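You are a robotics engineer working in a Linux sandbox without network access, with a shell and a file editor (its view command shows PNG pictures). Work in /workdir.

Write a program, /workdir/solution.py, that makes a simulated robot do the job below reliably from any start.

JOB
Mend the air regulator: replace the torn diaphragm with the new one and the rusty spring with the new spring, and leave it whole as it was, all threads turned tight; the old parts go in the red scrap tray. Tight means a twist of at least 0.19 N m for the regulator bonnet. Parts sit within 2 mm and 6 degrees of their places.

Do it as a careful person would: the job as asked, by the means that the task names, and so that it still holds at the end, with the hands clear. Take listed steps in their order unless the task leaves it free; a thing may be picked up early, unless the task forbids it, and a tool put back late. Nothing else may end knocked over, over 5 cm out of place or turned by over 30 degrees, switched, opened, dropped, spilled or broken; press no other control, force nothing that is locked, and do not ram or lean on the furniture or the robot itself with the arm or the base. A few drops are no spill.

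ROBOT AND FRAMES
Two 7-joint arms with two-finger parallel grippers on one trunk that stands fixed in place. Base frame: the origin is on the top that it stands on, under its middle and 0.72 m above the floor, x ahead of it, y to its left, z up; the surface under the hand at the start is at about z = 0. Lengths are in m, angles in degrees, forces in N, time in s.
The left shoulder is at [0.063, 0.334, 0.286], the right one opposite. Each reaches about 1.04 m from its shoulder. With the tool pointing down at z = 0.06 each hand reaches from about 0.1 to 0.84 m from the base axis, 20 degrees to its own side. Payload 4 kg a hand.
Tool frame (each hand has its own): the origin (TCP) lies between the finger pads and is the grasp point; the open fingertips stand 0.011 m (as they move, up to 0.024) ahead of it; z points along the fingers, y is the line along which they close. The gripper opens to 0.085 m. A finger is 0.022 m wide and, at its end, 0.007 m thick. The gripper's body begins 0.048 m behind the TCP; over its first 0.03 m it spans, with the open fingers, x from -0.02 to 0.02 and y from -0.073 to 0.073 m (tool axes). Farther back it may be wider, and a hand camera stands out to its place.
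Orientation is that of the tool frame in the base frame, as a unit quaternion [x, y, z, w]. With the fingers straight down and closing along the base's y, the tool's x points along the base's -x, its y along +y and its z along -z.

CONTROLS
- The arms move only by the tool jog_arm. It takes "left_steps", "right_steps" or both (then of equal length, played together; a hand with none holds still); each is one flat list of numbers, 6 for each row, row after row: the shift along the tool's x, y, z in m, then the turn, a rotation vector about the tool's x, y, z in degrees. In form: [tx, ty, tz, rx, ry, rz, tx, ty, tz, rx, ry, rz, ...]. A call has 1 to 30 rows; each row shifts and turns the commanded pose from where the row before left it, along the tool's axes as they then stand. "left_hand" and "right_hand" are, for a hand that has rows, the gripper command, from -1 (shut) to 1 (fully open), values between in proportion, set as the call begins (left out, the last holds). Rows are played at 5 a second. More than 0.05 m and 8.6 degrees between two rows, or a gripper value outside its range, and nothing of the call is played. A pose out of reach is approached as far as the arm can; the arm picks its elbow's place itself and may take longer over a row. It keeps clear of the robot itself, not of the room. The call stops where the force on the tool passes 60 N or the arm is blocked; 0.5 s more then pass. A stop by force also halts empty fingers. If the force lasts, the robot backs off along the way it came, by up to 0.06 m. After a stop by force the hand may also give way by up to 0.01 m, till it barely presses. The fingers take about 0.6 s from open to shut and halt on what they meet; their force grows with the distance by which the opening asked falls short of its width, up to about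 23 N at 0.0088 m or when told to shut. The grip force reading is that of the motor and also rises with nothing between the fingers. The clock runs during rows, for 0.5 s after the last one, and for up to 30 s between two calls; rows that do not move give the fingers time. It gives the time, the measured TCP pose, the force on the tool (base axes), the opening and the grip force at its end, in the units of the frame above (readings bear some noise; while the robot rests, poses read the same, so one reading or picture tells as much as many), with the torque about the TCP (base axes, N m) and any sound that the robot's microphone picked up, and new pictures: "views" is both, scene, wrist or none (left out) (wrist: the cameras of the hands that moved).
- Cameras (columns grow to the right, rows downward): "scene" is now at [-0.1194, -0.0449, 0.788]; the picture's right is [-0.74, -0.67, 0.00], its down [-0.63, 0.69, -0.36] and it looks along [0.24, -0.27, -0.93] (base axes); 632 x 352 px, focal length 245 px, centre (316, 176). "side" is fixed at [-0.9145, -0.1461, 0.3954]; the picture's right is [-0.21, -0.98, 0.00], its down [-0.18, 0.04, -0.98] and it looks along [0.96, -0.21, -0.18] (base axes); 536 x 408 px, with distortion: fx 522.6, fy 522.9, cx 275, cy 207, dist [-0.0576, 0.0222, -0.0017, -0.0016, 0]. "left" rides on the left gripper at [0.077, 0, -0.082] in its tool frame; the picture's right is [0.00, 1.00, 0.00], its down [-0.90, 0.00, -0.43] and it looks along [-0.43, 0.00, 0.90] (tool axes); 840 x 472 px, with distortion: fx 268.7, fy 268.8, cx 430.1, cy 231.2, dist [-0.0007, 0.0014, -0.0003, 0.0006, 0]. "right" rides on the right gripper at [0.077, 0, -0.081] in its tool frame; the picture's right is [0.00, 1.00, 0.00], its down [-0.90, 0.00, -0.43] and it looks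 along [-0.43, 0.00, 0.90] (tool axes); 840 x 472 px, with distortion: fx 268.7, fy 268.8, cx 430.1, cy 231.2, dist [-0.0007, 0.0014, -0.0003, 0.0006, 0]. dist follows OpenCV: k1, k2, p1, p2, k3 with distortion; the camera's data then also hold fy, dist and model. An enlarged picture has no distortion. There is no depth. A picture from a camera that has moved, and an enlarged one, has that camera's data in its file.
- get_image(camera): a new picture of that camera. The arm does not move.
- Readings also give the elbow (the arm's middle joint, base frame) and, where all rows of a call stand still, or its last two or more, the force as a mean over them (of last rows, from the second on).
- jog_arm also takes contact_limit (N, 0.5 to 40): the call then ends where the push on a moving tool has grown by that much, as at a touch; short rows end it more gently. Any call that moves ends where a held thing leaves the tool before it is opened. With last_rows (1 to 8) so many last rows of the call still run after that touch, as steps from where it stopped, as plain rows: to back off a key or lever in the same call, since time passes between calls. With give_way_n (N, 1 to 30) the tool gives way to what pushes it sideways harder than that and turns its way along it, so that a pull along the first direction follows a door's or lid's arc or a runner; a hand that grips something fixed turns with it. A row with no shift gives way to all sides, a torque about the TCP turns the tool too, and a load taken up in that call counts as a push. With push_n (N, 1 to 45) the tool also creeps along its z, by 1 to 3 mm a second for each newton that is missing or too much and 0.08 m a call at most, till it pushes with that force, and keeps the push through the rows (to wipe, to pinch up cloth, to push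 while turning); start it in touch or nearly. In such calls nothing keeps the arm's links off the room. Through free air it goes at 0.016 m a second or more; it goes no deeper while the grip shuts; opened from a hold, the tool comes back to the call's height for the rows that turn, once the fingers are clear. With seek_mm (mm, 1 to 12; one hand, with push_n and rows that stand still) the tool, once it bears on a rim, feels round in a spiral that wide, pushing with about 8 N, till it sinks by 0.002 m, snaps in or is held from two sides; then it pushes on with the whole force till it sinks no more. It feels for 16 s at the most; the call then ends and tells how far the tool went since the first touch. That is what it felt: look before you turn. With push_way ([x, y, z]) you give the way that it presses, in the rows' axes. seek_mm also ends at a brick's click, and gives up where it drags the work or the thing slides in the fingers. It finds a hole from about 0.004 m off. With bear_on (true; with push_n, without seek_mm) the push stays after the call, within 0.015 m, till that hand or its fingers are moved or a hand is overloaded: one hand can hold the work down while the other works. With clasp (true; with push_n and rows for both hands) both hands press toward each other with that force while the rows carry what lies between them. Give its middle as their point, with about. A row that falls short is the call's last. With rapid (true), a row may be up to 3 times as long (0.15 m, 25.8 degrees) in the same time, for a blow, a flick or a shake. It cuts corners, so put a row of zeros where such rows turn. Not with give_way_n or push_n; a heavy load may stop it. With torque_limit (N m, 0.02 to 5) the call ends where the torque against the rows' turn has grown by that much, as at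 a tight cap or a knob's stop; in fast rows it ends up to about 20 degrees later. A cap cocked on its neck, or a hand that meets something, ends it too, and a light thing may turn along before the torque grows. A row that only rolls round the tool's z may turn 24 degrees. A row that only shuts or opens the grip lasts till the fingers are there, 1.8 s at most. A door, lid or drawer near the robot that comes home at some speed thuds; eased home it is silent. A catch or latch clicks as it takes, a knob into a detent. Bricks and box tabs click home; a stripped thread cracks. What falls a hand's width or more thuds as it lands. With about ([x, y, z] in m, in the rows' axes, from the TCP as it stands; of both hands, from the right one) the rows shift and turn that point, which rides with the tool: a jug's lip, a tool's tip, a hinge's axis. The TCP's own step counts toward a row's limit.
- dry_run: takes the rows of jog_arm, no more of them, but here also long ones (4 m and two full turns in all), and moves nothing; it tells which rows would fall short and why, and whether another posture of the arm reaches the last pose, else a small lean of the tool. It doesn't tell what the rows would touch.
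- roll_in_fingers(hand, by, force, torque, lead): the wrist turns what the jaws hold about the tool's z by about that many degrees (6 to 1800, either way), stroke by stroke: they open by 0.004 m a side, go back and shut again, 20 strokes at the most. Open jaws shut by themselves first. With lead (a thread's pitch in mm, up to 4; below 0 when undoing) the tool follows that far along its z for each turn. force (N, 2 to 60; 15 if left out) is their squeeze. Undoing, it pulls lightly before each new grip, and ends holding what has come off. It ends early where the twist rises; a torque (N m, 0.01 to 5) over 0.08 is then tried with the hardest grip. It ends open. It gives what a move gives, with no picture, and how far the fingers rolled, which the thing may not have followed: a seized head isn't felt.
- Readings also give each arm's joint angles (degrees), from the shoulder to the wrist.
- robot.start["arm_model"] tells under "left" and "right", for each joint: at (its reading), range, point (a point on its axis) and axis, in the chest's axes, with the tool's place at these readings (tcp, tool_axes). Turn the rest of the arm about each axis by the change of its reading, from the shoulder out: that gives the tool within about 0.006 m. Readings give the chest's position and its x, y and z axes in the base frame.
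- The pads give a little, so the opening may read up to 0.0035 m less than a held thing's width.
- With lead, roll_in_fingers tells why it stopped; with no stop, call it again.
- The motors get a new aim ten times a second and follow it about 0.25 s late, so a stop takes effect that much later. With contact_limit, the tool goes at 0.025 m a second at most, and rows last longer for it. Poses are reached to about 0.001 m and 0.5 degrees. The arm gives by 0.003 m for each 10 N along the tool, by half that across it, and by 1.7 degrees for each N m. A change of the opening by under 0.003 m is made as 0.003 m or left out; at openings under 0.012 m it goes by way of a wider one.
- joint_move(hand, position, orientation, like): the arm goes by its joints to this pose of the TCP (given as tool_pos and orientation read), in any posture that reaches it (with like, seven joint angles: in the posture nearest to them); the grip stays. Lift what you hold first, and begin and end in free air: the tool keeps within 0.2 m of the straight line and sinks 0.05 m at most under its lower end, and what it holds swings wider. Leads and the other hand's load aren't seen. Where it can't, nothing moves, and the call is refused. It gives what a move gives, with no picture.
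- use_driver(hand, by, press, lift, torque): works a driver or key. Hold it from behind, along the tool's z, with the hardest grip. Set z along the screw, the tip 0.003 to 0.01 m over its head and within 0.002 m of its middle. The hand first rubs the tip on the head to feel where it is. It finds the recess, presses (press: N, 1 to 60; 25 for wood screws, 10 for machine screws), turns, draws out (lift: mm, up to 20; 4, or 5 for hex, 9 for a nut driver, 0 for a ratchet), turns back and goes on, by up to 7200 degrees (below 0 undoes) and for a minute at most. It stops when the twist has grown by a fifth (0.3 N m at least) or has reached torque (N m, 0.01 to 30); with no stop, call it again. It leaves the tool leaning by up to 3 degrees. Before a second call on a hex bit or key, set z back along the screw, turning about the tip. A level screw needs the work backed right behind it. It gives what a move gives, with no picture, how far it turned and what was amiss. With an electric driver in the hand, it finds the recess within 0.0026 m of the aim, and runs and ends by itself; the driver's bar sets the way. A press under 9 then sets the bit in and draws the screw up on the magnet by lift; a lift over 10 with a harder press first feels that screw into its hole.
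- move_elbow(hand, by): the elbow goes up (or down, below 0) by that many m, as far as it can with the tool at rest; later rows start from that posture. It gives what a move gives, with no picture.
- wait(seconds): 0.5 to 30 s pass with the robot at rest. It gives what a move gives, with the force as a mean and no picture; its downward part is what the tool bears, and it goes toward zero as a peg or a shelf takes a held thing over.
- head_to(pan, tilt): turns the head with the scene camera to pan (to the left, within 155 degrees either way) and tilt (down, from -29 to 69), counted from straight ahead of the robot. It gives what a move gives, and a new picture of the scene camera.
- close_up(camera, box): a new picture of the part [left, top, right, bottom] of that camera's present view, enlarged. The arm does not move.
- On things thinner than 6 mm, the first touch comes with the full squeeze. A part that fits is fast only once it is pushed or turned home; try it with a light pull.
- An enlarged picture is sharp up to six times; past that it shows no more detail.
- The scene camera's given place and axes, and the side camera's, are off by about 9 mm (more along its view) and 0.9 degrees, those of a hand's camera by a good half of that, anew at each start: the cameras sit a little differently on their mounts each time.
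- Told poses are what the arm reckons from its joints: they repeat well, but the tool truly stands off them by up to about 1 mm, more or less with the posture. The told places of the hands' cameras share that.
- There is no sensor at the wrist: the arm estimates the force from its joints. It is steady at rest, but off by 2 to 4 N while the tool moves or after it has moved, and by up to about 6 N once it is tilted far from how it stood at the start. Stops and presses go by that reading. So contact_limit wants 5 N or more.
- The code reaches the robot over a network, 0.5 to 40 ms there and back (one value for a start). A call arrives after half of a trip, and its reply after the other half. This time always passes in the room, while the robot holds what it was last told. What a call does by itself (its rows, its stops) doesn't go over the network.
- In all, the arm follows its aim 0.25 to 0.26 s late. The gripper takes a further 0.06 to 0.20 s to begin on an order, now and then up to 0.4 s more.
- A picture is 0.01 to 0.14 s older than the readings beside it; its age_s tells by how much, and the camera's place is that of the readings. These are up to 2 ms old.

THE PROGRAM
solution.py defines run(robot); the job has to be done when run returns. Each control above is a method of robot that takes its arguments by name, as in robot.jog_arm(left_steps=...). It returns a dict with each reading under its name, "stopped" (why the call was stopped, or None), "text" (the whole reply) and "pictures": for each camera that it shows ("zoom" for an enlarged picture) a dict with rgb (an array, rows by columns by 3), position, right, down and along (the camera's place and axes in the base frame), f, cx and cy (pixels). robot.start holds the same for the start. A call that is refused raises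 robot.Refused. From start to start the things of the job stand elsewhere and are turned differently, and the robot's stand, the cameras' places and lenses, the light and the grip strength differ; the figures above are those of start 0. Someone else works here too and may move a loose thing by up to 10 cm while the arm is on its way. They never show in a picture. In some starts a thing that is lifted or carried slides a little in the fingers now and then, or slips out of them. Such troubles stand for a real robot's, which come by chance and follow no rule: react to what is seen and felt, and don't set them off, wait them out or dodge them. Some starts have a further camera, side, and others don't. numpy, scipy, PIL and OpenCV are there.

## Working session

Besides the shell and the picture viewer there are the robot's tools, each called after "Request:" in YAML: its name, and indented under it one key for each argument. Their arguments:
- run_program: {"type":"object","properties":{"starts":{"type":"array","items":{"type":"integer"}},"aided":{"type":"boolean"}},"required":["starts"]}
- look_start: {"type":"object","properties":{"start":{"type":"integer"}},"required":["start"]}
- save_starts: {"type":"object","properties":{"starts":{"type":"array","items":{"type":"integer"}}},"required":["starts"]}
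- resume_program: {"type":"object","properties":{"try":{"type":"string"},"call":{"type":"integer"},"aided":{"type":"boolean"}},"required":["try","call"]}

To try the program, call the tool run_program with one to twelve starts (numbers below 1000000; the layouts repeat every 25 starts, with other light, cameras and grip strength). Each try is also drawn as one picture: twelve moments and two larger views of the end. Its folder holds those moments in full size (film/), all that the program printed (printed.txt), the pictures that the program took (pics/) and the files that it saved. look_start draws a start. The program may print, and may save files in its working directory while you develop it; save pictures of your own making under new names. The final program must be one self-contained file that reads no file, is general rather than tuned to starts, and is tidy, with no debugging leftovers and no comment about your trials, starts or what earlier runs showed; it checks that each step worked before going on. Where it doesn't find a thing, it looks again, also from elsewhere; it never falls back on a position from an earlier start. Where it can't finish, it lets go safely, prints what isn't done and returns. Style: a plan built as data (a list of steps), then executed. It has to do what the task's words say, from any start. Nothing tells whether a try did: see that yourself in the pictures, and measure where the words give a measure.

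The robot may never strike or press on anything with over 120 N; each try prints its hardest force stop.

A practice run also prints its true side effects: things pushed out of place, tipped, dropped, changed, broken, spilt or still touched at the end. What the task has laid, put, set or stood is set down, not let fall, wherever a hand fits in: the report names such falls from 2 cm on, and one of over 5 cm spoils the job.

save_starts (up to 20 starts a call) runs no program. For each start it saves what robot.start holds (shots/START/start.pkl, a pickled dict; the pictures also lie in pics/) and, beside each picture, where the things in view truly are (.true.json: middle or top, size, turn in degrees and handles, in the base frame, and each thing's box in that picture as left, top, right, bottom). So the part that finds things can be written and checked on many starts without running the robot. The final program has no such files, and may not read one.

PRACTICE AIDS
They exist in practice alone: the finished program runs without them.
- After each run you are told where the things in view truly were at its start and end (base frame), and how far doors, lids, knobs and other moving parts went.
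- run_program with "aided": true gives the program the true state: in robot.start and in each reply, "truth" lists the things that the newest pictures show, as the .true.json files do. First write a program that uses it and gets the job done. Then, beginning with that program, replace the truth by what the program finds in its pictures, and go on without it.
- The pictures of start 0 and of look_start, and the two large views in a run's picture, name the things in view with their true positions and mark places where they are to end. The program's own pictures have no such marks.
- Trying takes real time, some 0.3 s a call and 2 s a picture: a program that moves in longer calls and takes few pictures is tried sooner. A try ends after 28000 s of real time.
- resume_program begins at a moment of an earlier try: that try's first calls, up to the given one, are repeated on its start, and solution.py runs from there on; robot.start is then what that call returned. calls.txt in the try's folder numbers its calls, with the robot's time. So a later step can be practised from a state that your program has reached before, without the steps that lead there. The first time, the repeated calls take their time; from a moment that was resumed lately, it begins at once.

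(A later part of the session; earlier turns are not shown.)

```bash
cd /workdir && cat src/60_job.py
```

```text
# --------------------------------------------------------------------------- the job

TILTS = {0: 1.0, 10: 0.95, 20: 0.85, 30: 0.7, 40: 0.5, -10: 0.7, -20: 0.5, -30: 0.35}
SURE = 0.22
GUARD = 10


class Mechanic:
    """The steps of the job. Each checks its result, raises Trouble if that is wrong, and can then be begun again."""

    def __init__(self, robot):
        self.robot = robot
        self.arms = [Arm(robot, "left"), Arm(robot, "right")]
        self.room = Room(self.arms)
        self.places = self.room.places
        self.bare = None

    # ---- looking

    def calibrate_cameras(self):
        for arm in self.arms:
            if arm.calibrate() < 0.4:
                raise Trouble(f"the {arm.hand} camera does not show its fingers clearly")

    def map_bench(self):
        for pan in (0, -40, 40):
            data = self.robot.head_to(pan=pan, tilt=69)["pictures"]["scene"]
            picture = Picture(data, told_pose(data))
            unseen = picture.covered_by(self.room.robot_balls(), 0.003)
            self.bare = picture.ground[bare_bench(picture, unseen)]
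            unseen |= ~picture.area_of(self.bare)
            for fixture, find in ((TRAY, find_tray), (REGULATOR, find_board), (LEAFLET, find_leaflet)):
                pose = find(picture, unseen)
                if pose:
                    self.places[fixture] = pose
                    unseen |= self.area_of(picture, fixture, 0.01)
            if REGULATOR in self.places:
                return self.room.bound(self.bare)
        raise Trouble("the regulator is not to be seen")

    def area_of(self, picture, thing, slack):
        if isinstance(thing, Part):
            return picture.area_of(self.places[thing].outer(thing.shape.bounds(slack)))
        rim = thing.outline(slack)
        area = picture.area_of(self.places[thing].outer(np.vstack([rim, at_height(rim, 0)])))
        if thing is REGULATOR:
            area |= picture.area_of(self.places[thing].outer(np.vstack([rectangle(0.14, 0.08, z, slack) for z in (0, 0.06)])))
        return area

    def unseen_in(self, picture, but):
        """The pixels that show the robot, the things already known, or no part of the bench."""
        unseen = picture.covered_by(self.room.robot_balls(), 0) | (depth_inside(self.room.bench, picture.ground) < -0.02)
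        for thing in self.places.keys() - but:
            unseen |= self.area_of(picture, thing, thing.margin)
        return unseen

    def search(self, thing, points, weights, recognise):
        """Looks from ever new places at the points where a thing may be, until it is recognised."""
        for _ in range(6):
            arm, posture, quality = self.room.lookout(points, weights, {thing})
            self.room.travel(arm, posture)
            if recognise(arm, arm.glance()):
                return
            weights = weights * (1 - 0.9 * quality)
        raise Trouble(f"the {thing.name} is not to be seen")

    def bench_spots(self, near, reach):
        spots = near + grid(*[np.arange(-reach, reach, 0.02)] * 2, [0])
        return spots[(norm(spots - near) < reach) & (depth_inside(self.room.bench, spots) > 0)]

    def locate_regulator(self):
        """Measures the board and the bonnet, and corrects what the head camera saw by the difference."""
        rough = self.places[REGULATOR]

        def recognise(arm, picture):
            board = find_board(picture, picture.covered_by(self.room.robot_balls(), 0) | (norm(picture.ground - rough.pos) > 0.16))
            bonnet = board and self.measure(arm, BONNET, board.raised(BONNET.shape.seat), spread_of([0.003, 0.006, 0.0005]))
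            if not bonnet:
                return False
            shift = board.pos - rough.pos
            self.places.update({thing: Pose(pose.pos + shift, pose.rot) for thing, pose in self.places.items()})
            self.places[REGULATOR] = board.spun(180 * (board.inner(bonnet.pos)[1] > 0))
            self.bare = self.bare + shift
            self.room.bound(self.bare)
            for part in (NECK, TORN_DIAPHRAGM, RUSTY_SPRING, BUTTON, BONNET):
                self.places[part] = Pose(at_height(bonnet.pos, part.shape.seat))
            return True

        points = rough.outer(np.vstack([REGULATOR.outline(0.02), rectangle(0.06, 0.06, 0.1)]))
        self.search(REGULATOR, points, np.ones(len(points)), recognise)

    def locate_tray(self):
        def recognise(arm, picture):
            unseen = picture.covered_by(self.room.robot_balls(), 0)
            tray = find_tray(picture, unseen)
            if tray:
                self.places[TRAY] = tray
            return tray and sample((~unseen).astype(np.float32), picture.project(tray.outer(TRAY.outline(0)))).mean() > 0.8

        if TRAY in self.places:
            points = self.places[TRAY].outer(TRAY.outline(0.02))
        else:
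            points = self.bench_spots(self.places[REGULATOR].pos, 0.5)
        self.search(TRAY, points, np.ones(len(points)), recognise)

    def locate(self, part):
        """Finds a part that stands on the bench."""
        known = part in self.places
        near = at_height(self.places.pop(part).pos if known else self.places[REGULATOR].pos, 0)

        def recognise(arm, picture):
            spots = blobs(picture, self.unseen_in(picture, set()), part.shape.height / 2)
            for spot in sorted(spots[norm(spots - near) < 0.45], key=lambda spot: norm(spot - near))[:6]:
                pose = self.measure(arm, part, Pose(at_height(spot, 0)), spread_of([0.004, 0.004, 0.0003]))
                if pose:
                    self.places[part] = pose
                    return True
            return False

        points = self.bench_spots(near, 0.35)
        points = points[self.room.distance(points + 0.005 * UP) > 0.01] + 0.01 * UP
        self.search(part, points, np.exp(-(norm(points - near) / (0.1 if known else 0.2)) ** 2), recognise)

    def measure(self, arm, part, guess, spread):
        """The pose of a part near a guess, as the hand's camera sees it, or None."""
        picture = arm.close_up(guess.outer(part.shape.bounds(0.003 + 2 * spread[:3].max())))
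        eye, others = picture.camera.pos, self.places | ({arm.held: arm.load()} if arm.held else {})

        def hidden(points):
            return np.any([arm.hides(eye, points)] + [
                behind_solid(pose.inner(eye), pose.inner(points), other.shape.encloses) for other, pose in others.items()
                if isinstance(other, Part) and other is not part and norm(pose.pos - guess.pos) < 0.1], axis=0)

        pose, support = measure(picture, part.shape, guess, spread, hidden)
        return pose if support > SURE else None

    # ---- handling

    def stack(self, place):
        """The parts that stand on top of each other at a place."""
        return {thing for thing, pose in self.places.items() if isinstance(thing, Part) and norm((pose.pos - place.pos)[:2]) < 0.008}

    def seat(self, part):
        return Pose(at_height(self.places[NECK].pos, part.shape.seat))

    def free_spots(self, part):
        """Places on the bare bench near the regulator, well away from everything, and how unwelcome each is."""
        middle = at_height(self.places[NECK].pos, 0)
        spots = self.bench_spots(middle, 0.4)
        seen = cdist(spots, self.bare[::5]).min(1) < 0.015
        robot = self.room.robot_balls()
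        room = np.min([self.room.distance(spots + 0.01 * UP, {part}), (cdist(spots, robot[:, :3]) - robot[:, 3]).min(1),
                       depth_inside(self.room.bench, spots)], axis=0) - part.shape.radius
        costs = norm(spots - middle) / 0.5 + np.maximum(0.07 - room, 0) / 0.03
        best = [i for i in np.argsort(costs) if seen[i] and room[i] > 0.015][:240:5]
        return [Pose(spot) for spot in spots[best]], (costs[best] - costs[best[0]]) / 2

    def tray_spots(self, part):
        spots = self.places[TRAY].outer(grid((-0.02, 0, 0.02), (-0.04, -0.02, 0, 0.02, 0.04), [TRAY_FLOOR]))
        room = self.room.distance(spots + 0.005 * UP, {part}) - part.shape.radius
        return [Pose(spot) for spot in spots[room > 0.008]], np.maximum(0.025 - room[room > 0.008], 0) / 0.03

    def approach(self, station, shape):
        self.room.travel(station.arm, station.posture, station.spot.then(station.grasp).raised(shape.hover))
        station.arm.settle()

    def choose(self, part, onward=None, turning=False):
        """The station at which to take a part, such that the same grasp serves for where it goes next."""
        place, best, best_mark = self.places[part], None, 0
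        options = [(self.room.station(arm, part.shape, [place], part.shape.grasp(tilt), self.stack(place), turning), liking)
                   for arm in self.arms for tilt, liking in TILTS.items()]
        for station, liking in sorted(options, key=lambda option: -option[0].mark * option[1]):
            if station.mark * liking > best_mark:
                mark = min(station.mark, onward(station.arm, station.grasp).mark if onward else 1) * liking
                if mark > best_mark:
                    best, best_mark = station._replace(mark=mark), mark
        if not best:
            raise Trouble(f"no hand can get at the {part.name}")
        return best

    def take(self, part, station):
        """Comes down on a part and shuts the fingers on it."""
        arm, shape = station.arm, part.shape
        arm.open_to(shape.width + APPROACH_GAP)
        self.approach(station, shape)
        place = self.measure(arm, part, station.spot, spread_of([0.002, 0.002, 0.0005]))
        if not place:
            if NECK not in self.stack(station.spot):
                self.locate(part)
            raise Trouble(f"the {part.name} is not where it was")
        self.places[part] = place
        goal = place.then(station.grasp)
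        arm.glide(goal.raised(shape.hover * 0.8))
        if arm.glide(goal, step=0.005, contact_limit=GUARD):
            raise Trouble(f"the fingers met something over the {part.name}")
        arm.open_to(0)
        if not arm.holds(part):
            arm.open_to(shape.width + APPROACH_GAP)
            raise Trouble(f"the fingers missed the {part.name}")
        offset = arm.pose.inner(place.pos + UP * shape.pinch)[1] * arm.pose.rot[:, 1]
        arm.held, arm.grasp = part, Pose(place.pos - offset, place.rot).inverse().then(arm.pose)
        return arm

    def fetch(self, part, onward):
        """The arm that holds the part, lifted; it takes the part first if need be."""
        arm = next((arm for arm in self.arms if arm.held is part), None)
        if not arm:
            arm = self.take(part, self.choose(part, onward))
            del self.places[part]
            arm.glide(arm.aim.raised(part.shape.hover), step=0.005)
        self.check_hold(arm)
        return arm

    def check_hold(self, arm):
        part = arm.held
        if not arm.holds(part):
            self.places[part] = arm.load()
            arm.held = None
            self.locate(part)
            raise Trouble(f"the {part.name} slipped from the fingers")

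    def bring(self, part, onward):
        """Carries a part over its goal and measures how it then sits in the fingers."""
        arm = self.fetch(part, onward)
        station = onward(arm, arm.grasp)
        if station.mark <= 0:
            raise Trouble(f"the hand cannot bring the {part.name} to its place")
        self.approach(station, part.shape)
        self.check_hold(arm)
        guess = arm.load()
        held = self.measure(arm, part, guess, spread_of([0.002, 0.0005, 0.002], (0.5, 3)))
        if held:
            arm.grasp = held.inverse().then(arm.pose)
        return station

    def lower(self, arm, spot, entry):
        """Feels the held part down onto a spot; gives the height that it stays above it."""
        goal = spot.then(arm.grasp)
        arm.glide(goal.raised(arm.held.shape.hover * 0.8))
        if not arm.glide(goal.raised(entry + 0.006), step=0.005, contact_limit=GUARD):
            goal = Pose(goal.pos + at_height(goal.pos - arm.pose.pos, 0) / 2, goal.rot)
            arm.glide(goal.raised(entry + 0.003))
            arm.glide(goal.raised(-0.004), step=0.001, contact_limit=5)
        return arm.pose.pos[2] - goal.pos[2]

    def release(self, arm):
        part, place = arm.held, arm.load()
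        arm.open_to(part.shape.width + APPROACH_GAP)
        arm.held, self.places[part] = None, place
        arm.glide(arm.aim.raised(part.shape.hover))
        return place

    def put_down(self, part, spots, costs):
        _, arm, spot, *_ = self.bring(part, lambda arm, grasp: self.room.station(arm, part.shape, spots, grasp, {part}, costs=costs))
        if self.lower(arm, spot, 0) > 0.004:
            raise Trouble(f"something is in the way under the {part.name}")
        self.release(arm)
        self.places[part] = self.measure(arm, part, spot, spread_of([0.002, 0.002, 0.0005]))
        if not self.places[part]:
            self.places[part] = spot
            self.locate(part)

    def lay_aside(self, part):
        self.put_down(part, *self.free_spots(part))

    def scrap(self, part):
        self.put_down(part, *self.tray_spots(part))

    def set_on(self, part, base, turning=False):
        """Brings a part down on its base in the regulator, aiming a little aside wherever it has caught on a rim."""
        ignore, aside = self.stack(self.places[NECK]) | {part}, np.zeros(3)
        for _ in range(4):
            station = self.bring(part, lambda arm, grasp: self.room.station(arm, part.shape, [self.seat(part)], grasp, ignore, turning))
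            arm = station.arm
            self.places[base] = self.measure(arm, base, self.places[base], spread_of([0.0015, 0.0015, 0.0007])) or self.places[base]
            spot = Pose(at_height(self.places[base].pos, self.places[base].pos[2] - base.shape.seat + part.shape.seat) + aside, station.spot.rot)
            left = self.lower(arm, spot, part.shape.entry)
            print(f"  left {left:.4f}")
            if left < (0.007 if turning else 0.002):
                return station
            arm.glide(arm.aim.raised(part.shape.hover))
            held = self.measure(arm, part, arm.load(), spread_of([0.002, 0.0005, 0.002], (0.5, 4)))
            if held:
                lean = at_height(held.rot[:, 2] - arm.load().rot[:, 2], 0)
                aside += unit(lean) * min(norm(lean) / 0.05, 1) * 0.0007
                arm.grasp = held.inverse().then(arm.pose)
        raise Trouble(f"the {part.name} does not go home")

    def fit(self, part, base):
        arm = self.set_on(part, base).arm
        place = self.release(arm)
        arm.settle()
        neck = self.measure(arm, NECK, self.places[NECK], spread_of([0.001, 0.001, 0.0007]))
        pose = self.measure(arm, part, place, spread_of([0.001, 0.001, 0.001], (1.5, 1.5)))
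        if pose and neck:
            print("  off", (pose.pos - neck.pos) * 1000 - UP * (part.shape.seat - NECK.shape.seat) * 1000)
            self.places[part] = Pose(pose.pos)

    def turn_to(self, station, angle, lead=0.0, **limits):
        """Turns the hand about the bonnet to an angle within the station's sweep, rising by the lead for a full turn."""
        arm = station.arm
        degrees = angle - wrap(yaw_of(arm.aim) - yaw_of(station.spot.then(station.grasp)))
        return abs(degrees) > 3 and arm.twist(arm.aim.then(arm.grasp.inverse()).pos, degrees, degrees / 360 * lead, **limits)

    def stroke(self, station, sense, **limits):
        """Takes a new grip on the bonnet and turns it along its thread, outward for a sense of 1, inward for -1."""
        start, end = sorted((0, station.sweep))[::sense]
        station.arm.open_to(BONNET.shape.width + APPROACH_GAP)
        self.turn_to(station, start)
        station.arm.open_to(0)
        return self.turn_to(station, end, THREAD_PITCH, **limits)

    def make_room(self):
        self.room.choose_homes()

    def unscrew(self):
        station = self.choose(BONNET, turning=True)
        arm = self.take(BONNET, station)
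        for count in range(1, 25):
            self.stroke(station, 1)
            if count >= 13:
                start = arm.aim
                if not arm.glide(start.raised(0.012), step=0.002, contact_limit=7):
                    del self.places[BONNET]
                    self.turn_to(station, 0)
                    arm.glide(arm.aim.raised(BONNET.shape.hover - 0.012), step=0.005)
                    return
                arm.glide(start)
        raise Trouble("the bonnet does not come off")

    def screw_on(self):
        station = self.set_on(BONNET, NECK, turning=True)
        for count in range(24):
            if self.stroke(station, -1, torque_limit=0.3):
                break
        station.arm.open_to(BONNET.shape.width + APPROACH_GAP)
        self.turn_to(station, 0)
        self.release(station.arm)

    def withdraw(self):
        for arm in self.arms:
            self.room.travel(arm, arm.home)

    def back_off(self):
        """After a trouble: lifts each hand that stands low."""
        for arm in self.arms:
            if self.room.spare(arm, arm.q[None], arm.in_tool()).min() < 0:
                arm.glide(arm.aim.raised(0.05))


PLAN = [
    ("calibrate the hand cameras", Mechanic.calibrate_cameras),
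    ("map the bench", Mechanic.map_bench),
    ("locate the regulator", Mechanic.locate_regulator),
    ("locate the scrap tray", Mechanic.locate_tray),
    ("locate the new diaphragm", Mechanic.locate, NEW_DIAPHRAGM),
    ("locate the new spring", Mechanic.locate, NEW_SPRING),
    ("choose where the idle arm waits", Mechanic.make_room),
    ("unscrew the bonnet", Mechanic.unscrew),
    ("lay the bonnet aside", Mechanic.lay_aside, BONNET),
    ("lay the spring button aside", Mechanic.lay_aside, BUTTON),
    ("scrap the rusty spring", Mechanic.scrap, RUSTY_SPRING),
    ("scrap the torn diaphragm", Mechanic.scrap, TORN_DIAPHRAGM),
    ("fit the new diaphragm", Mechanic.fit, NEW_DIAPHRAGM, NECK),
    ("fit the new spring", Mechanic.fit, NEW_SPRING, NEW_DIAPHRAGM),
    ("put the spring button back", Mechanic.fit, BUTTON, NEW_SPRING),
    ("screw the bonnet on tight", Mechanic.screw_on),
    ("take the hands away", Mechanic.withdraw),
]
ATTEMPTS = 3


def run(robot):
    mechanic = Mechanic(robot)
    for index, (words, step, *arguments) in enumerate(PLAN):
        for _ in range(ATTEMPTS):
            try:
                step(mechanic, *arguments)
                print(f"Done: {words}.")
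                break
            except (Trouble, robot.Refused) as trouble:
                print(f"Trouble while trying to {words}: {trouble}.")
                mechanic.back_off()
        else:
            print("Not done: " + "; ".join(words for words, *_ in PLAN[index:]) + ".")
            return
```

```bash
cd /workdir && cat src/30_sight.py src/40_survey.py; cat dev/logger.py; cat dev/brief.sh; cat build.sh
```

```text
# --------------------------------------------------------------------------- pictures

def sample(image, pixels):
    """The image's values at pixel places of any leading shape."""
    flat = pixels.reshape(-1, 2).astype(np.float32)
    rows = np.resize(flat, (len(flat) // 1024 + 1, 1024, 2))
    values = cv2.remap(image, rows, None, cv2.INTER_LINEAR, borderMode=cv2.BORDER_CONSTANT)
    return values.reshape(-1, *image.shape[2:])[:len(flat)].reshape(pixels.shape[:-1] + image.shape[2:])


class View:
    """What a camera at a pose takes in."""

    def __init__(self, data, camera):
        self.camera, self.focal = camera, data["f"]
        self.centre, self.size = np.array([data["cx"], data["cy"]]), np.array(data["rgb"].shape[1::-1])

    def project(self, points):
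        p = (points - self.camera.pos) @ self.camera.rot
        return p[..., :2] / np.maximum(p[..., 2:], 1e-3) * self.focal + self.centre

    def lift(self, pixels, height=0.0):
        """Where the rays of pixels meet a level."""
        rays = vec(*np.moveaxis((pixels - self.centre) / self.focal, -1, 0), 1) @ self.camera.rot.T
        return self.camera.pos + rays * (height - self.camera.pos[2]) / np.minimum(rays[..., 2:], -0.05)

    def shows(self, points, border=4):
        pixels = self.project(points)
        return ((pixels > border) & (pixels < self.size - border)).all(-1)

    def scale(self, points):
        """Pixels per metre at the points."""
        return self.focal / np.maximum(self.camera.inner(points)[..., 2], 1e-3)

    def box_around(self, points):
        pixels = self.project(points)
        low, high = pixels.min(0), pixels.max(0)
        size = self.size * np.clip(((high - low) / self.size).max(), 1 / 6, 1)
        corner = np.clip((low + high - size) / 2, 0, self.size - size)
        return [int(v) for v in (*corner, *(corner + size))]

    def area_of(self, corners):
        mask = np.zeros(self.size[::-1], np.uint8)
        pixels = np.clip(self.project(corners), -1e4, 1e4).astype(np.int32)
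        return cv2.fillConvexPoly(mask, cv2.convexHull(pixels), 1) > 0

    def covered_by(self, balls, slack):
        mask = np.zeros(self.size[::-1], np.uint8)
        for ball in balls[self.camera.inner(balls[:, :3])[:, 2] > balls[:, 3] + 0.03]:
            cv2.circle(mask, self.project(ball[:3]).astype(int).tolist(), int((ball[3] + slack) * self.scale(ball[:3])), 1, -1)
        return mask > 0


def told_pose(data):
    return Pose(np.array(data["position"]), np.column_stack([data["right"], data["down"], data["along"]]))


class Picture(View):
    """A picture taken by a camera at a pose."""

    def __init__(self, data, camera):
        super().__init__(data, camera)
        self.rgb = data["rgb"].astype(np.float32)
        self.blurred = {}

    @cached_property
    def levels(self):
        return np.log(cv2.GaussianBlur(self.rgb, (0, 0), 1.0) + 8)

    @cached_property
    def blueness(self):
        return self.levels[..., 2] - self.levels[..., 0]

    @cached_property
    def redness(self):
        return 2 * self.levels[..., 0] - 2 * self.levels[..., 1] + np.minimum(self.levels[..., 2] - self.levels[..., 1], 0)

    @cached_property
    def brightness(self):
        return cv2.GaussianBlur(self.rgb.mean(2), (0, 0), 10) + 12

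    def across(self, points, tangents):
        """Pixel places of line elements and the directions across them."""
        pixels = self.project(points)
        return pixels, unit(self.project(points + 1e-4 * tangents) - pixels)[..., ::-1] * [1, -1]

    def contrast(self, pixels, across, blur):
        """From 0 to 1, how strongly the colour steps across the pixels."""
        if blur not in self.blurred:
            self.blurred[blur] = cv2.GaussianBlur(self.rgb, (0, 0), blur)
        step = sample(self.blurred[blur], pixels + across * blur) - sample(self.blurred[blur], pixels - across * blur)
        step = norm(step) / (sample(self.brightness, pixels) + 1)
        return step / (step + 0.2) * ((pixels > 2 * blur) & (pixels < self.size - 2 * blur)).all(-1)

    @cached_property
    def ground(self):
        """Where each pixel's ray meets the bench's level."""
        return self.lift(np.indices(self.size).T)

    @cached_property
    def foreign(self):
        """From 0 to 1, how unlike the blue bench each pixel is."""
        usual = np.percentile(self.blueness[norm(self.ground) < 0.6], 80)
        return np.clip((usual - self.blueness - 0.17) / 0.15, 0, 1)


def evolve(score, guesses, stages, keep=30, count=400):
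    """The best guess and its score, after breeding the guesses through stages from coarse to fine."""
    random = np.random.default_rng(0)
    for stage in stages:
        marks = score(guesses, stage)
        order = np.argsort(-marks)[:keep]
        best = guesses[order]
        a, b, c = best[random.integers(keep, size=(3, count))]
        guesses = np.vstack([best, a + (b - c) * random.uniform(0.2, 1.0, (count, 1))])
    return best[0], marks[order[0]]


def placed(picture, edges, pose, changes):
    """The edges in the picture, for each of the changes of their pose."""
    pos, rot = pose.changed(changes)
    return picture.across(pos[:, None] + edges[0] @ rot.swapaxes(1, 2), edges[1] @ rot.swapaxes(1, 2))


def search_edges(picture, edges, pose, spread, count):
    """Distinct changes of the pose, within about the spread, that lay the edges roughly on the picture's."""
    scale = picture.scale(pose.pos)
    few = [e[::len(e) // 70 + 1] for e in edges]
    random = np.random.default_rng(0)
    guesses = random.normal(size=(count, 6)) * spread * 1.2
    for blur, keep in ((0.0005, 300), (0.0003, 100)):
        pixels, across = placed(picture, few, pose, guesses)
        marks = picture.contrast(pixels, across, max(blur * scale, 0.8)).mean(1) - 0.002 * ((guesses / spread) ** 2).sum(1)
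        best = np.argsort(-marks)[:keep]
        changes, pixels = guesses[best], pixels[best]
        guesses = np.vstack([changes, *(changes + random.normal(size=(20, keep, 6)) * spread * 0.15)])
    alike = norm(pixels[:, None] - pixels).mean(2) < 0.0004 * scale
    return changes[~np.tril(alike, -1).any(1)][:14]


def polish_edges(picture, edges, pose, spread, change):
    """The change that lays the edges exactly on the picture's, and how well the picture bears them out."""
    scale = picture.scale(pose.pos)
    nudges = np.vstack([np.zeros(6), np.eye(6) * 1e-5])
    for reach in (0.0009, 0.0007, 0.0005, 0.0004, 0.0003, 0.00025):
        pixels, across = placed(picture, edges, pose, change + nudges)
        offsets = np.linspace(-1, 1, 21) * max(reach * scale, 1.5)
        contrast = picture.contrast(pixels[0, :, None] + across[0, :, None] * offsets[:, None], across[0, :, None], 1.0)
        best = (contrast * (1 - 0.2 * (offsets / offsets[-1]) ** 2)).argmax(1)
        error, strength = offsets[best], contrast.max(1)
        weight = strength * (abs(best - 10) < 10) / (1 + (2.5 * error / offsets[-1]) ** 2) * 30 / len(error) / (1e-4 * scale) ** 2
        jac = ((pixels[1:] - pixels[0]) * across[0]).sum(-1) / 1e-5
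        change = change + np.linalg.solve(jac * weight @ jac.T + np.diag(spread ** -2), jac * weight @ error - change / spread ** 2)
    beside = picture.contrast(pixels[0, :, None] + across[0, :, None] * offsets[[0, -1], None] * 3, across[0, :, None], 1.0)
    return change, (contrast[:, 7:14].max(1) - beside.min(1)).mean() - 0.002 * ((change / spread) ** 2).sum()


def fit_edges(picture, edges, pose, spread, count=12000):
    """The change of the pose that lays the edges best on the picture's, and how well the picture bears them out."""
    return max((polish_edges(picture, edges, pose, spread, change) for change in search_edges(picture, edges, pose, spread, count)),
               key=lambda fit: fit[1])


def finger_edges(opening):
    """The edges of both pads as the hand's camera sees them, in the tool frame."""
    lines = np.array([[(11, 1.55, -36.5), (11, 1.55, -7)], [(11, 6.6, -36.5), (11, 6.6, -7)],
                      [(11, 2.2, -37.45), (11, 6, -37.45)], [(10, 0.8, -2), (10, 5.6, -2)],
                      [(-11, 0, -36.5), (-11, 0, -7)], [(-11, 0.3, -37.45), (-11, 1.8, -37.45)],
                      [(-4, 0, 0), (4, 0, 0)]]) / 1000 + vec(0, opening / 2, tip_reach(opening))
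    starts, ends = np.vstack([lines, lines * [1, -1, 1]]).swapaxes(0, 1)
    return np.linspace(starts, ends, 12, axis=1).reshape(-1, 3), np.repeat(unit(ends - starts), 12, axis=0)


def spread_of(shift, tilt=(0, 0), spin=0):
    return np.r_[shift, np.radians([*tilt, spin])] + 1e-7


def measure(picture, shape, pose, spread, hidden):
    """The pose of a shape near a guess, and how well the picture bears it out."""
    def in_view(at, spin):
        points, tangents = (apply(about_z(spin), e) for e in shape.edges(at.spun(spin).inner(picture.camera.pos)))
        seen = picture.shows(at.outer(points)) & ~hidden(at.outer(points))
        return points[seen], tangents[seen]

    spread = np.r_[spread[:5], 2 / len(shape.spins) if len(shape.spins) > 1 else 1e-7]
    fits = [(np.zeros(6), 0.0)]
    for spin in shape.spins:
        edges = in_view(pose, spin)
        if len(edges[0]) >= 20:
            rough, _ = fit_edges(picture, edges, pose, spread, 12000 // len(shape.spins) + 3000)
            edges = in_view(pose.changed(rough * [1, 1, 1, 1, 1, 0]), spin)
            if len(edges[0]) >= 20:
                fits.append(polish_edges(picture, edges, pose, spread, rough))
    change, support = max(fits, key=lambda fit: fit[1])
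    found = pose.changed(change)
    return Pose(found.pos, nearest_turn(pose.rot, found.rot[:, 2])), support


# --------------------------------------------------------------------------- finding things on the bench

def bare_bench(picture, unseen):
    """The pixels that surely show the bench's top."""
    smooth = cv2.morphologyEx(picture.levels[..., 0], cv2.MORPH_GRADIENT, np.ones((3, 3), np.uint8)) < 0.2
    mask = (picture.foreign < 0.2) & smooth & ~unseen & (norm(picture.ground) < 1.0)
    mask = cv2.morphologyEx(mask.astype(np.uint8), cv2.MORPH_OPEN, np.ones((5, 5), np.uint8))
    count, labels = cv2.connectedComponents(mask)
    clear_blue = np.bincount(labels[(picture.foreign == 0) & (norm(picture.ground) < 0.65)], minlength=count)
    return (clear_blue > 200)[labels] & (mask > 0)


def fit_outline(picture, likeness, outline, bands, least):
    """The pose on the bench at which an outline encloses what is like the thing (1) and not what is unlike it (-1).

    None unless the inner bands, taken together, are at least that much like it.
    """
    pixels = np.argwhere(likeness > 0.9)[:, ::-1]
    if len(pixels) < 100:
        return None
    likeness = likeness.astype(np.float32)
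    inner = np.vstack([outline(-band) for band in bands])
    outer = np.vstack([outline(band) for band in bands[:2]])
    rim = outline(0)
    tangents = unit(np.roll(rim, -4, 0) - rim)

    def marks(guesses, thinning):
        pos, rot = at_height(guesses, 0)[:, None], about_z(guesses[:, 2]).swapaxes(1, 2)
        within, around = (sample(likeness, picture.project(pos + p[::thinning] @ rot)) for p in (inner, outer))
        edge = picture.contrast(*picture.across(pos + rim[::thinning] @ rot, tangents[::thinning] @ rot), 2.0)
        return (within + 2 * np.minimum(within, 0)).mean(1), np.maximum(-around, -0.3).mean(1), edge.mean(1)

    def score(guesses, thinning):
        return np.array([1, 1, 3]) @ marks(guesses, thinning)

    random = np.random.default_rng(0)
    spots = picture.lift(random.choice(pixels, 12000), random.choice(rim[:, 2:], 12000))
    guesses = np.column_stack([spots[:, :2], random.uniform(-180, 180, 12000)])
    jitter = random.normal(size=(300, 3)) * [0.015, 0.015, 12]
    fits = [evolve(score, guess + jitter, [1] * 10, 15, 120) for guess in guesses[np.argsort(-score(guesses, 5))[:8]]]
    best, _ = max(fits, key=lambda fit: fit[1])
    within, around, edge = marks(best[None], 1)
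    return Pose(at_height(best, 0), about_z(best[2])) if within > least and around > 0.1 else None


def find_tray(picture, unseen):
    return fit_outline(picture, np.clip((picture.redness - 0.6) / 0.3, -1, 1) * ~unseen, TRAY.outline, (0.004, 0.014, 0.035), 0.15)


def find_board(picture, unseen):
    return fit_outline(picture, (2 * picture.foreign - 1) * ~unseen, REGULATOR.outline, (0.004, 0.012, 0.025), 0.3)


def find_leaflet(picture, unseen):
    return fit_outline(picture, (2 * picture.foreign - 1) * ~unseen, LEAFLET.outline, (0.01, 0.025, 0.06, 0.11), 0.1)


def blobs(picture, unseen, height):
    """Where small things stand out from the bench, taking their middles to lie at a height."""
    mask = cv2.morphologyEx(((picture.foreign > 0.5) & ~unseen).astype(np.uint8), cv2.MORPH_OPEN, np.ones((3, 3), np.uint8))
    _, _, stats, middles = cv2.connectedComponentsWithStats(mask)
    spots = picture.lift(middles, height)
    scale = picture.scale(spots)
    return spots[(stats[:, cv2.CC_STAT_AREA] > (0.011 * scale) ** 2) & (stats[:, 2:4].max(1) < 0.13 * scale)]




# ======================= development logging (never part of the final program)
import pickle, time, os
np.set_printoptions(precision=4, suppress=True, linewidth=220)
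_run, _measure, _mm = run, measure, Mechanic.measure
LOG = dict(truth={}, t=0, n=0, calls=0)
def _tr(name):
    t = LOG['truth'].get(name)
    return t and f"{t.get('centre') or t.get('top')} z{t.get('foot_top_z')} yaw{t.get('yaw')} tilt{t.get('tilt')} @{t['t']:.0f}"
class Proxy:
    def __init__(s, r): s.r = r; s.start = r.start; s.Refused = r.Refused; s.see(r.start)
    def see(s, r):
        LOG['t'] = r.get('time_s', LOG['t'])
        for t in r.get('truth', []):
            old = LOG['truth'].get(t['name']); LOG['truth'][t['name']] = dict(t, t=LOG['t'])
            if old and t['name'] in ('scrap',) and norm(np.array(old['top']) - t['top']) > .003: print('  MOVED tray', old['top'], t['top'], LOG['t'])
    def __getattr__(s, name):
        def call(**kw):
            r = getattr(s.r, name)(**kw); s.see(r); LOG['calls'] += 1
            if name in ('close_up', 'get_image'): LOG['raw'] = list(r['pictures'].values())[0]; return r
            if name == 'wait': return r
            h = kw.get('hand') or ('left' if 'left_steps' in kw else 'right')
            extra = [l for l in r['text'].split('\n') if not l.startswith(('left_', 'right_', 'chest', 'head', 'time_s', 'truth')) and 'joints allow' not in l and l.strip()]
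            opts = {k: round(v, 3) for k, v in kw.items() if isinstance(v, (int, float))}
            st = np.reshape(kw.get(h + '_steps', [0] * 6), (-1, 6))
            R = Rotation.from_quat(r[h + '_orientation']).as_matrix()
            print(f"  #{LOG['calls']} {r['time_s']:.1f} {name[:5]} {h[0]} n{len(st)} {opts} p={np.array(r[h+'_tool_pos'])} yaw={np.degrees(np.arctan2(R[0,1],-R[1,1])):.1f} tilt={np.degrees(np.arctan2(-R[2,0],-R[2,2])):.1f} F={r[h+'_wrist_force']} T={r[h+'_wrist_torque']} w={r[h+'_width']} g={r[h+'_gripper_force']}"
                  + (f" q={r[h+'_joint angles']}" if name == 'joint_move' else '') + (f" STOP {r['stopped'][:100]}" if r['stopped'] else ''), *[l[:200] for l in extra if not r['stopped'] or r['stopped'][:30] not in l])
            return r
        return call
def measure(picture, shape, pose, spread, hidden):
    LOG['m'] = _measure(picture, shape, pose, spread, hidden); return LOG['m']
def _logged(self, arm, part, guess, spread, *a, **k):
    t0 = time.process_time(); out = _mm(self, arm, part, guess, spread, *a, **k); pose, sup = LOG['m']
    name = 'regulator bonnet' if part is NECK else part.name; t = LOG['truth'].get(name); err = ''
    if part is NECK and 'axis' in LOG: err = (pose.pos - LOG['axis']) * 1000
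    elif t:
        c = np.array(t.get('centre') or t['top']); H = dict(diap=.018, spri=.034, butt=.016, bonn=.074)[name.split()[-1][:4]]
        if part is BONNET and 'axis' not in LOG: LOG['axis'] = at_height(c, .056)
        err = (pose.outer(UP * H / 2) - at_height(c, np.mean(t['foot_top_z']))) * 1000
    print(f"  M{LOG['n']} {part.name}{' HELD' if arm.held is part else ''} sup={sup:.2f} {'ok' if out else 'NO'} pos={pose.pos} tilt={np.degrees(np.arccos(min(pose.rot[2,2],1))):.1f} moved={((pose.pos-guess.pos)*1000).round(1)} err={np.round(err,1) if len(err) else ''} truth={_tr(name) if part is not NECK else ''} cpu={time.process_time()-t0:.1f}")
    raw = dict(LOG['raw']); raw['rgb'] = cv2.imencode('.png', raw['rgb'])[1]
    with open('measures.pkl', 'ab') as f:
        pickle.dump(dict(n=LOG['n'], t=LOG['t'], raw=raw, camera=tuple(arm.camera), places={k.name: tuple(v) for k, v in self.places.items() if v}, pose=tuple(arm.pose), width=arm.width, hand=arm.hand, held=arm.held and arm.held.name, grasp=arm.grasp and tuple(arm.grasp),
                         part=part.name, guess=tuple(guess), spread=spread, found=tuple(pose), support=sup, truth=dict(LOG['truth']), axis=LOG.get('axis')), f)
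    LOG['n'] += 1
    return out
Mechanic.measure = _logged
_ch = Mechanic.choose
def _choose(self, part, *a, **k):
    s = _ch(self, part, *a, **k); print(f"  CHOOSE {part.name} {s.arm.hand} mark={s.mark:.2f} tilt={np.degrees(np.arctan2(-s.grasp.rot[2,0],-s.grasp.rot[2,2])):.0f}"); return s
Mechanic.choose = _choose
def run(robot):
    try: _run(Proxy(robot))
    finally:
        for n in LOG['truth']: print('END', n, _tr(n))
        print(' ' * 2100)
#!/bin/bash
# brief.sh RUN : troubles, odd measures and stops
for d in runs/$1_start*; do echo "=== $d"; grep -E "Trouble|Not done|MOVED|  left |  off | NO |HELD.*tilt=([3-9]|[1-9][0-9])|STOP.*(torque|left the|blocked|passed|slip)|Error" $d/printed.txt | sed 's/jog_a //; s/cpu=.*//; s/truth=//' | cut -c1-${2:-200} | awk '/^  (left|off)/{printf "%s",$0; nl=1; next} {if(nl)print ""; nl=0; print} END{if(nl)print ""}'; done
#!/bin/bash
cd /workdir; python - "$@" <<'PY'
import glob,sys
s='\n\n\n'.join(open(f).read().strip('\n') for f in sorted(glob.glob('src/*.py')))+'\n'
for f in sys.argv[1:]: s+=open(f).read()
open('solution.py','w').write(s); compile(s,'solution.py','exec'); print(len(s.split('\n')),'lines')
PY
```

```bash
cd /workdir && ls runs | tail -30; cat dev/common.py dev/mv.py dev/fake.py
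```

```text
017_start12
017_start13
017_start14
017_start15
017_start16
017_start17
017_start18
017_start19
017_start20
017_start21
017_start22
017_start23
018_start24
019_start0
019_start17
019_start3
019_start9
020_start0
020_start17
020_start3
021_start17
022_start3
023_start0
023_start17
023_start27
023_start31
023_start37
023_start39
023_start45
023_start9
import re,glob,json,sys,pickle,time,os
os.chdir('/workdir')
for f in sorted(glob.glob('src/*.py')): exec(compile(open(f).read(),f,'exec'))
sys.path.insert(0,'dev'); from grid import load; from truth import truth_of
np.set_printoptions(precision=4, suppress=True, linewidth=200)
NOMOUNT=Pose(np.zeros(3))
def survey_data(s): return pickle.load(open(f'data/survey{s}.pkl','rb'))
def view(pic,g=0.8): return (255*(pic.rgb/255)**g).astype(np.uint8)
def draw(pic,pts,col=(0,255,0),im=None,r=1):
    im=view(pic) if im is None else im
    for u,v in np.clip(pic.project(np.reshape(pts,(-1,3))),-1e4,1e4): cv2.circle(im,(int(u*16),int(v*16)),int(r*16),col,-1,cv2.LINE_AA,4)
    return im
def label(im,t,at=(4,16)):
    cv2.putText(im,str(t),at,0,0.55,(0,0,0),3,cv2.LINE_AA); cv2.putText(im,str(t),at,0,0.55,(255,255,0),1,cv2.LINE_AA); return im
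def show(ims,cols=3,s=0.75,out='/tmp/m.png'):
    ims=[cv2.resize(i,None,fx=s,fy=s,interpolation=cv2.INTER_AREA if s<=1 else cv2.INTER_CUBIC) for i in ims]
    h=max(i.shape[0] for i in ims); w=max(i.shape[1] for i in ims)
    W=np.zeros((h*((len(ims)+cols-1)//cols),w*cols,3),np.uint8)
    for k,i in enumerate(ims): W[k//cols*h:k//cols*h+i.shape[0],k%cols*w:k%cols*w+i.shape[1]]=i
    cv2.imwrite(out,W[:,:,::-1])
exec(open('/workdir/dev/common.py').read())
PARTS={p.name:p for p in (NECK,TORN_DIAPHRAGM,NEW_DIAPHRAGM,RUSTY_SPRING,NEW_SPRING,BUTTON,BONNET)}
def ms(run):
    out=[]
    with open(f'runs/{run}/measures.pkl','rb') as f:
        while True:
            try: m=pickle.load(f)
            except EOFError: break
            m['run']=run; out.append(m)
    return out
def pic_of(m):
    raw=dict(m['raw']); raw['rgb']=cv2.imdecode(raw['rgb'],1)
    if 'camera' not in m:
        st=pickle.load(open(f"shots/{m['run'].split('start')[1]}/start.pkl",'rb')); h=m['hand']
        t=Pose(np.array(st[h+'_tool_pos']),Rotation.from_quat(st[h+'_orientation']).as_matrix())
        m['camera']=t.inverse().then(told_pose(st['pictures'][h])).then(Pose(*m['mount']))
    return Picture(raw,Pose(*m['pose']).then(Pose(*m['camera'])))
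def hidden_of(m,pic):
    pose=Pose(*m['pose']); eye=pic.camera.pos
    def hidden(points):
        h=behind_solid(pose.inner(eye),pose.inner(points),lambda p: finger_distance(p,m['width'])<0)
        if m['held'] not in (None,m['part']):
            held=pose.then(Pose(*m['grasp']).inverse()); h|=behind_solid(held.inner(eye),held.inner(points),PARTS[m['held']].shape.encloses)
        for name,pl in m.get('places',{}).items():
            if name in PARTS and name!=m['part']: pl=Pose(*pl); h|=behind_solid(pl.inner(eye),pl.inner(points),PARTS[name].shape.encloses)
        return h
    return hidden
def overlay(m,pose=None,shape=None,pic=None,im=None,col=(0,255,0)):
    pic=pic or pic_of(m); pose=pose or Pose(*m['found']); shape=shape or PARTS[m['part']].shape
    p,_=shape.edges(pose.inner(pic.camera.pos)); p=pose.outer(p); p=p[~hidden_of(m,pic)(p)]
    return label(draw(pic,p,r=1.2,im=im,col=col),f"{m['run']} M{m['n']} {m['part']} {m['support']:.2f}")
if __name__=='__main__':
    ims=[]
    for a in sys.argv[1:]:
        run,ns=a.split(':'); M=ms(run)
        ims+=[overlay(M[int(n)]) for n in ns.split(',')]
    show(ims,2,1.0)
# kinematic stand-in for checking the program's logic and routes without the simulator
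exec(open('/workdir/dev/t_plan.py').read().split("if __name__")[0])
class Sim:
    Refused=KeyError
    def __init__(s,n):
        s.start=pickle.load(open(f'shots/{n}/start.pkl','rb')); s.r=dict(s.start,stopped=None); s.t=0; s.swings=0
    def jog_arm(s,**k):
        h='left' if 'left_steps' in k else 'right'; arm=[a for a in s.m.arms if a.hand==h][0]; rows=np.reshape(k[h+'_steps'],(-1,6))
        assert norm(rows[:,:3]).max()<=.05 and norm(rows[:,3:]).max()<=8.6 and len(rows)<=30
        p=arm.pose; q=arm.q[None]
        for w in rows:
            p=p.changed(np.r_[w[:3],np.radians(w[3:])])
            for _ in range(3): q,e=arm.chain.step(q,Pose(p.pos[None],p.rot[None]))
        s.t+=.5+.2*len(rows); s.set(h,p,q[0])
        if h+'_hand' in k: s.r[h+'_width']=(k[h+'_hand']+1)/2*.085 or s.w
        return dict(s.r,stopped='torque' if 'torque_limit' in k and s.bump() else None)
    def bump(s): s.k=getattr(s,'k',0)+1; return s.k>12
    def set(s,h,p,q): s.r.update({h+'_tool_pos':p.pos,h+'_orientation':Rotation.from_matrix(p.rot).as_quat(),h+'_joint angles':q})
    def joint_move(s,hand,position,orientation,like):
        s.t+=abs(np.array(like)-s.r[hand+'_joint angles']).max()/19+.7; s.swings+=1
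        s.set(hand,Pose(np.array(position),Rotation.from_quat(orientation).as_matrix()),np.array(like)); return s.r
    def wait(s,seconds): return s.r
def play(n):
    sim=Sim(n); m=sim.m=Mechanic(sim); room=room_of(n); m.places.update(room.places); pic=room.pic
    m.bare=pic.ground[bare_bench(pic,pic.covered_by(room.robot_balls(),0.003))]; m.room.bound(m.bare)
    for p in (NECK,TORN_DIAPHRAGM,RUSTY_SPRING,BUTTON,BONNET): m.places[p]=room.axis.raised(p.shape.seat)
    def meas(arm,part,guess,*a,**k): sim.w=part.shape.width; return guess
    m.measure=meas; ch=m.choose; marks=[]
    def choose(part,*a,**k):
        s=ch(part,*a,**k); marks.append(f"{s.arm.hand[0]}{np.degrees(np.arctan2(-s.grasp.rot[2,0],-s.grasp.rot[2,2])):.0f}:{s.mark:.2f}"); return s
    m.choose=choose; t0=time.time()
    for words,step,*a in PLAN[6:]:
        try: step(m,*a)
        except Trouble as e: print('   TROUBLE',words,e); break
    print(n,*marks,f"sim {sim.t:.0f}s swings {sim.swings} cpu {time.time()-t0:.0f}")
if __name__=='__main__':
    for n in map(int,sys.argv[1:]) if len(sys.argv)>1 else range(25): play(n)
```

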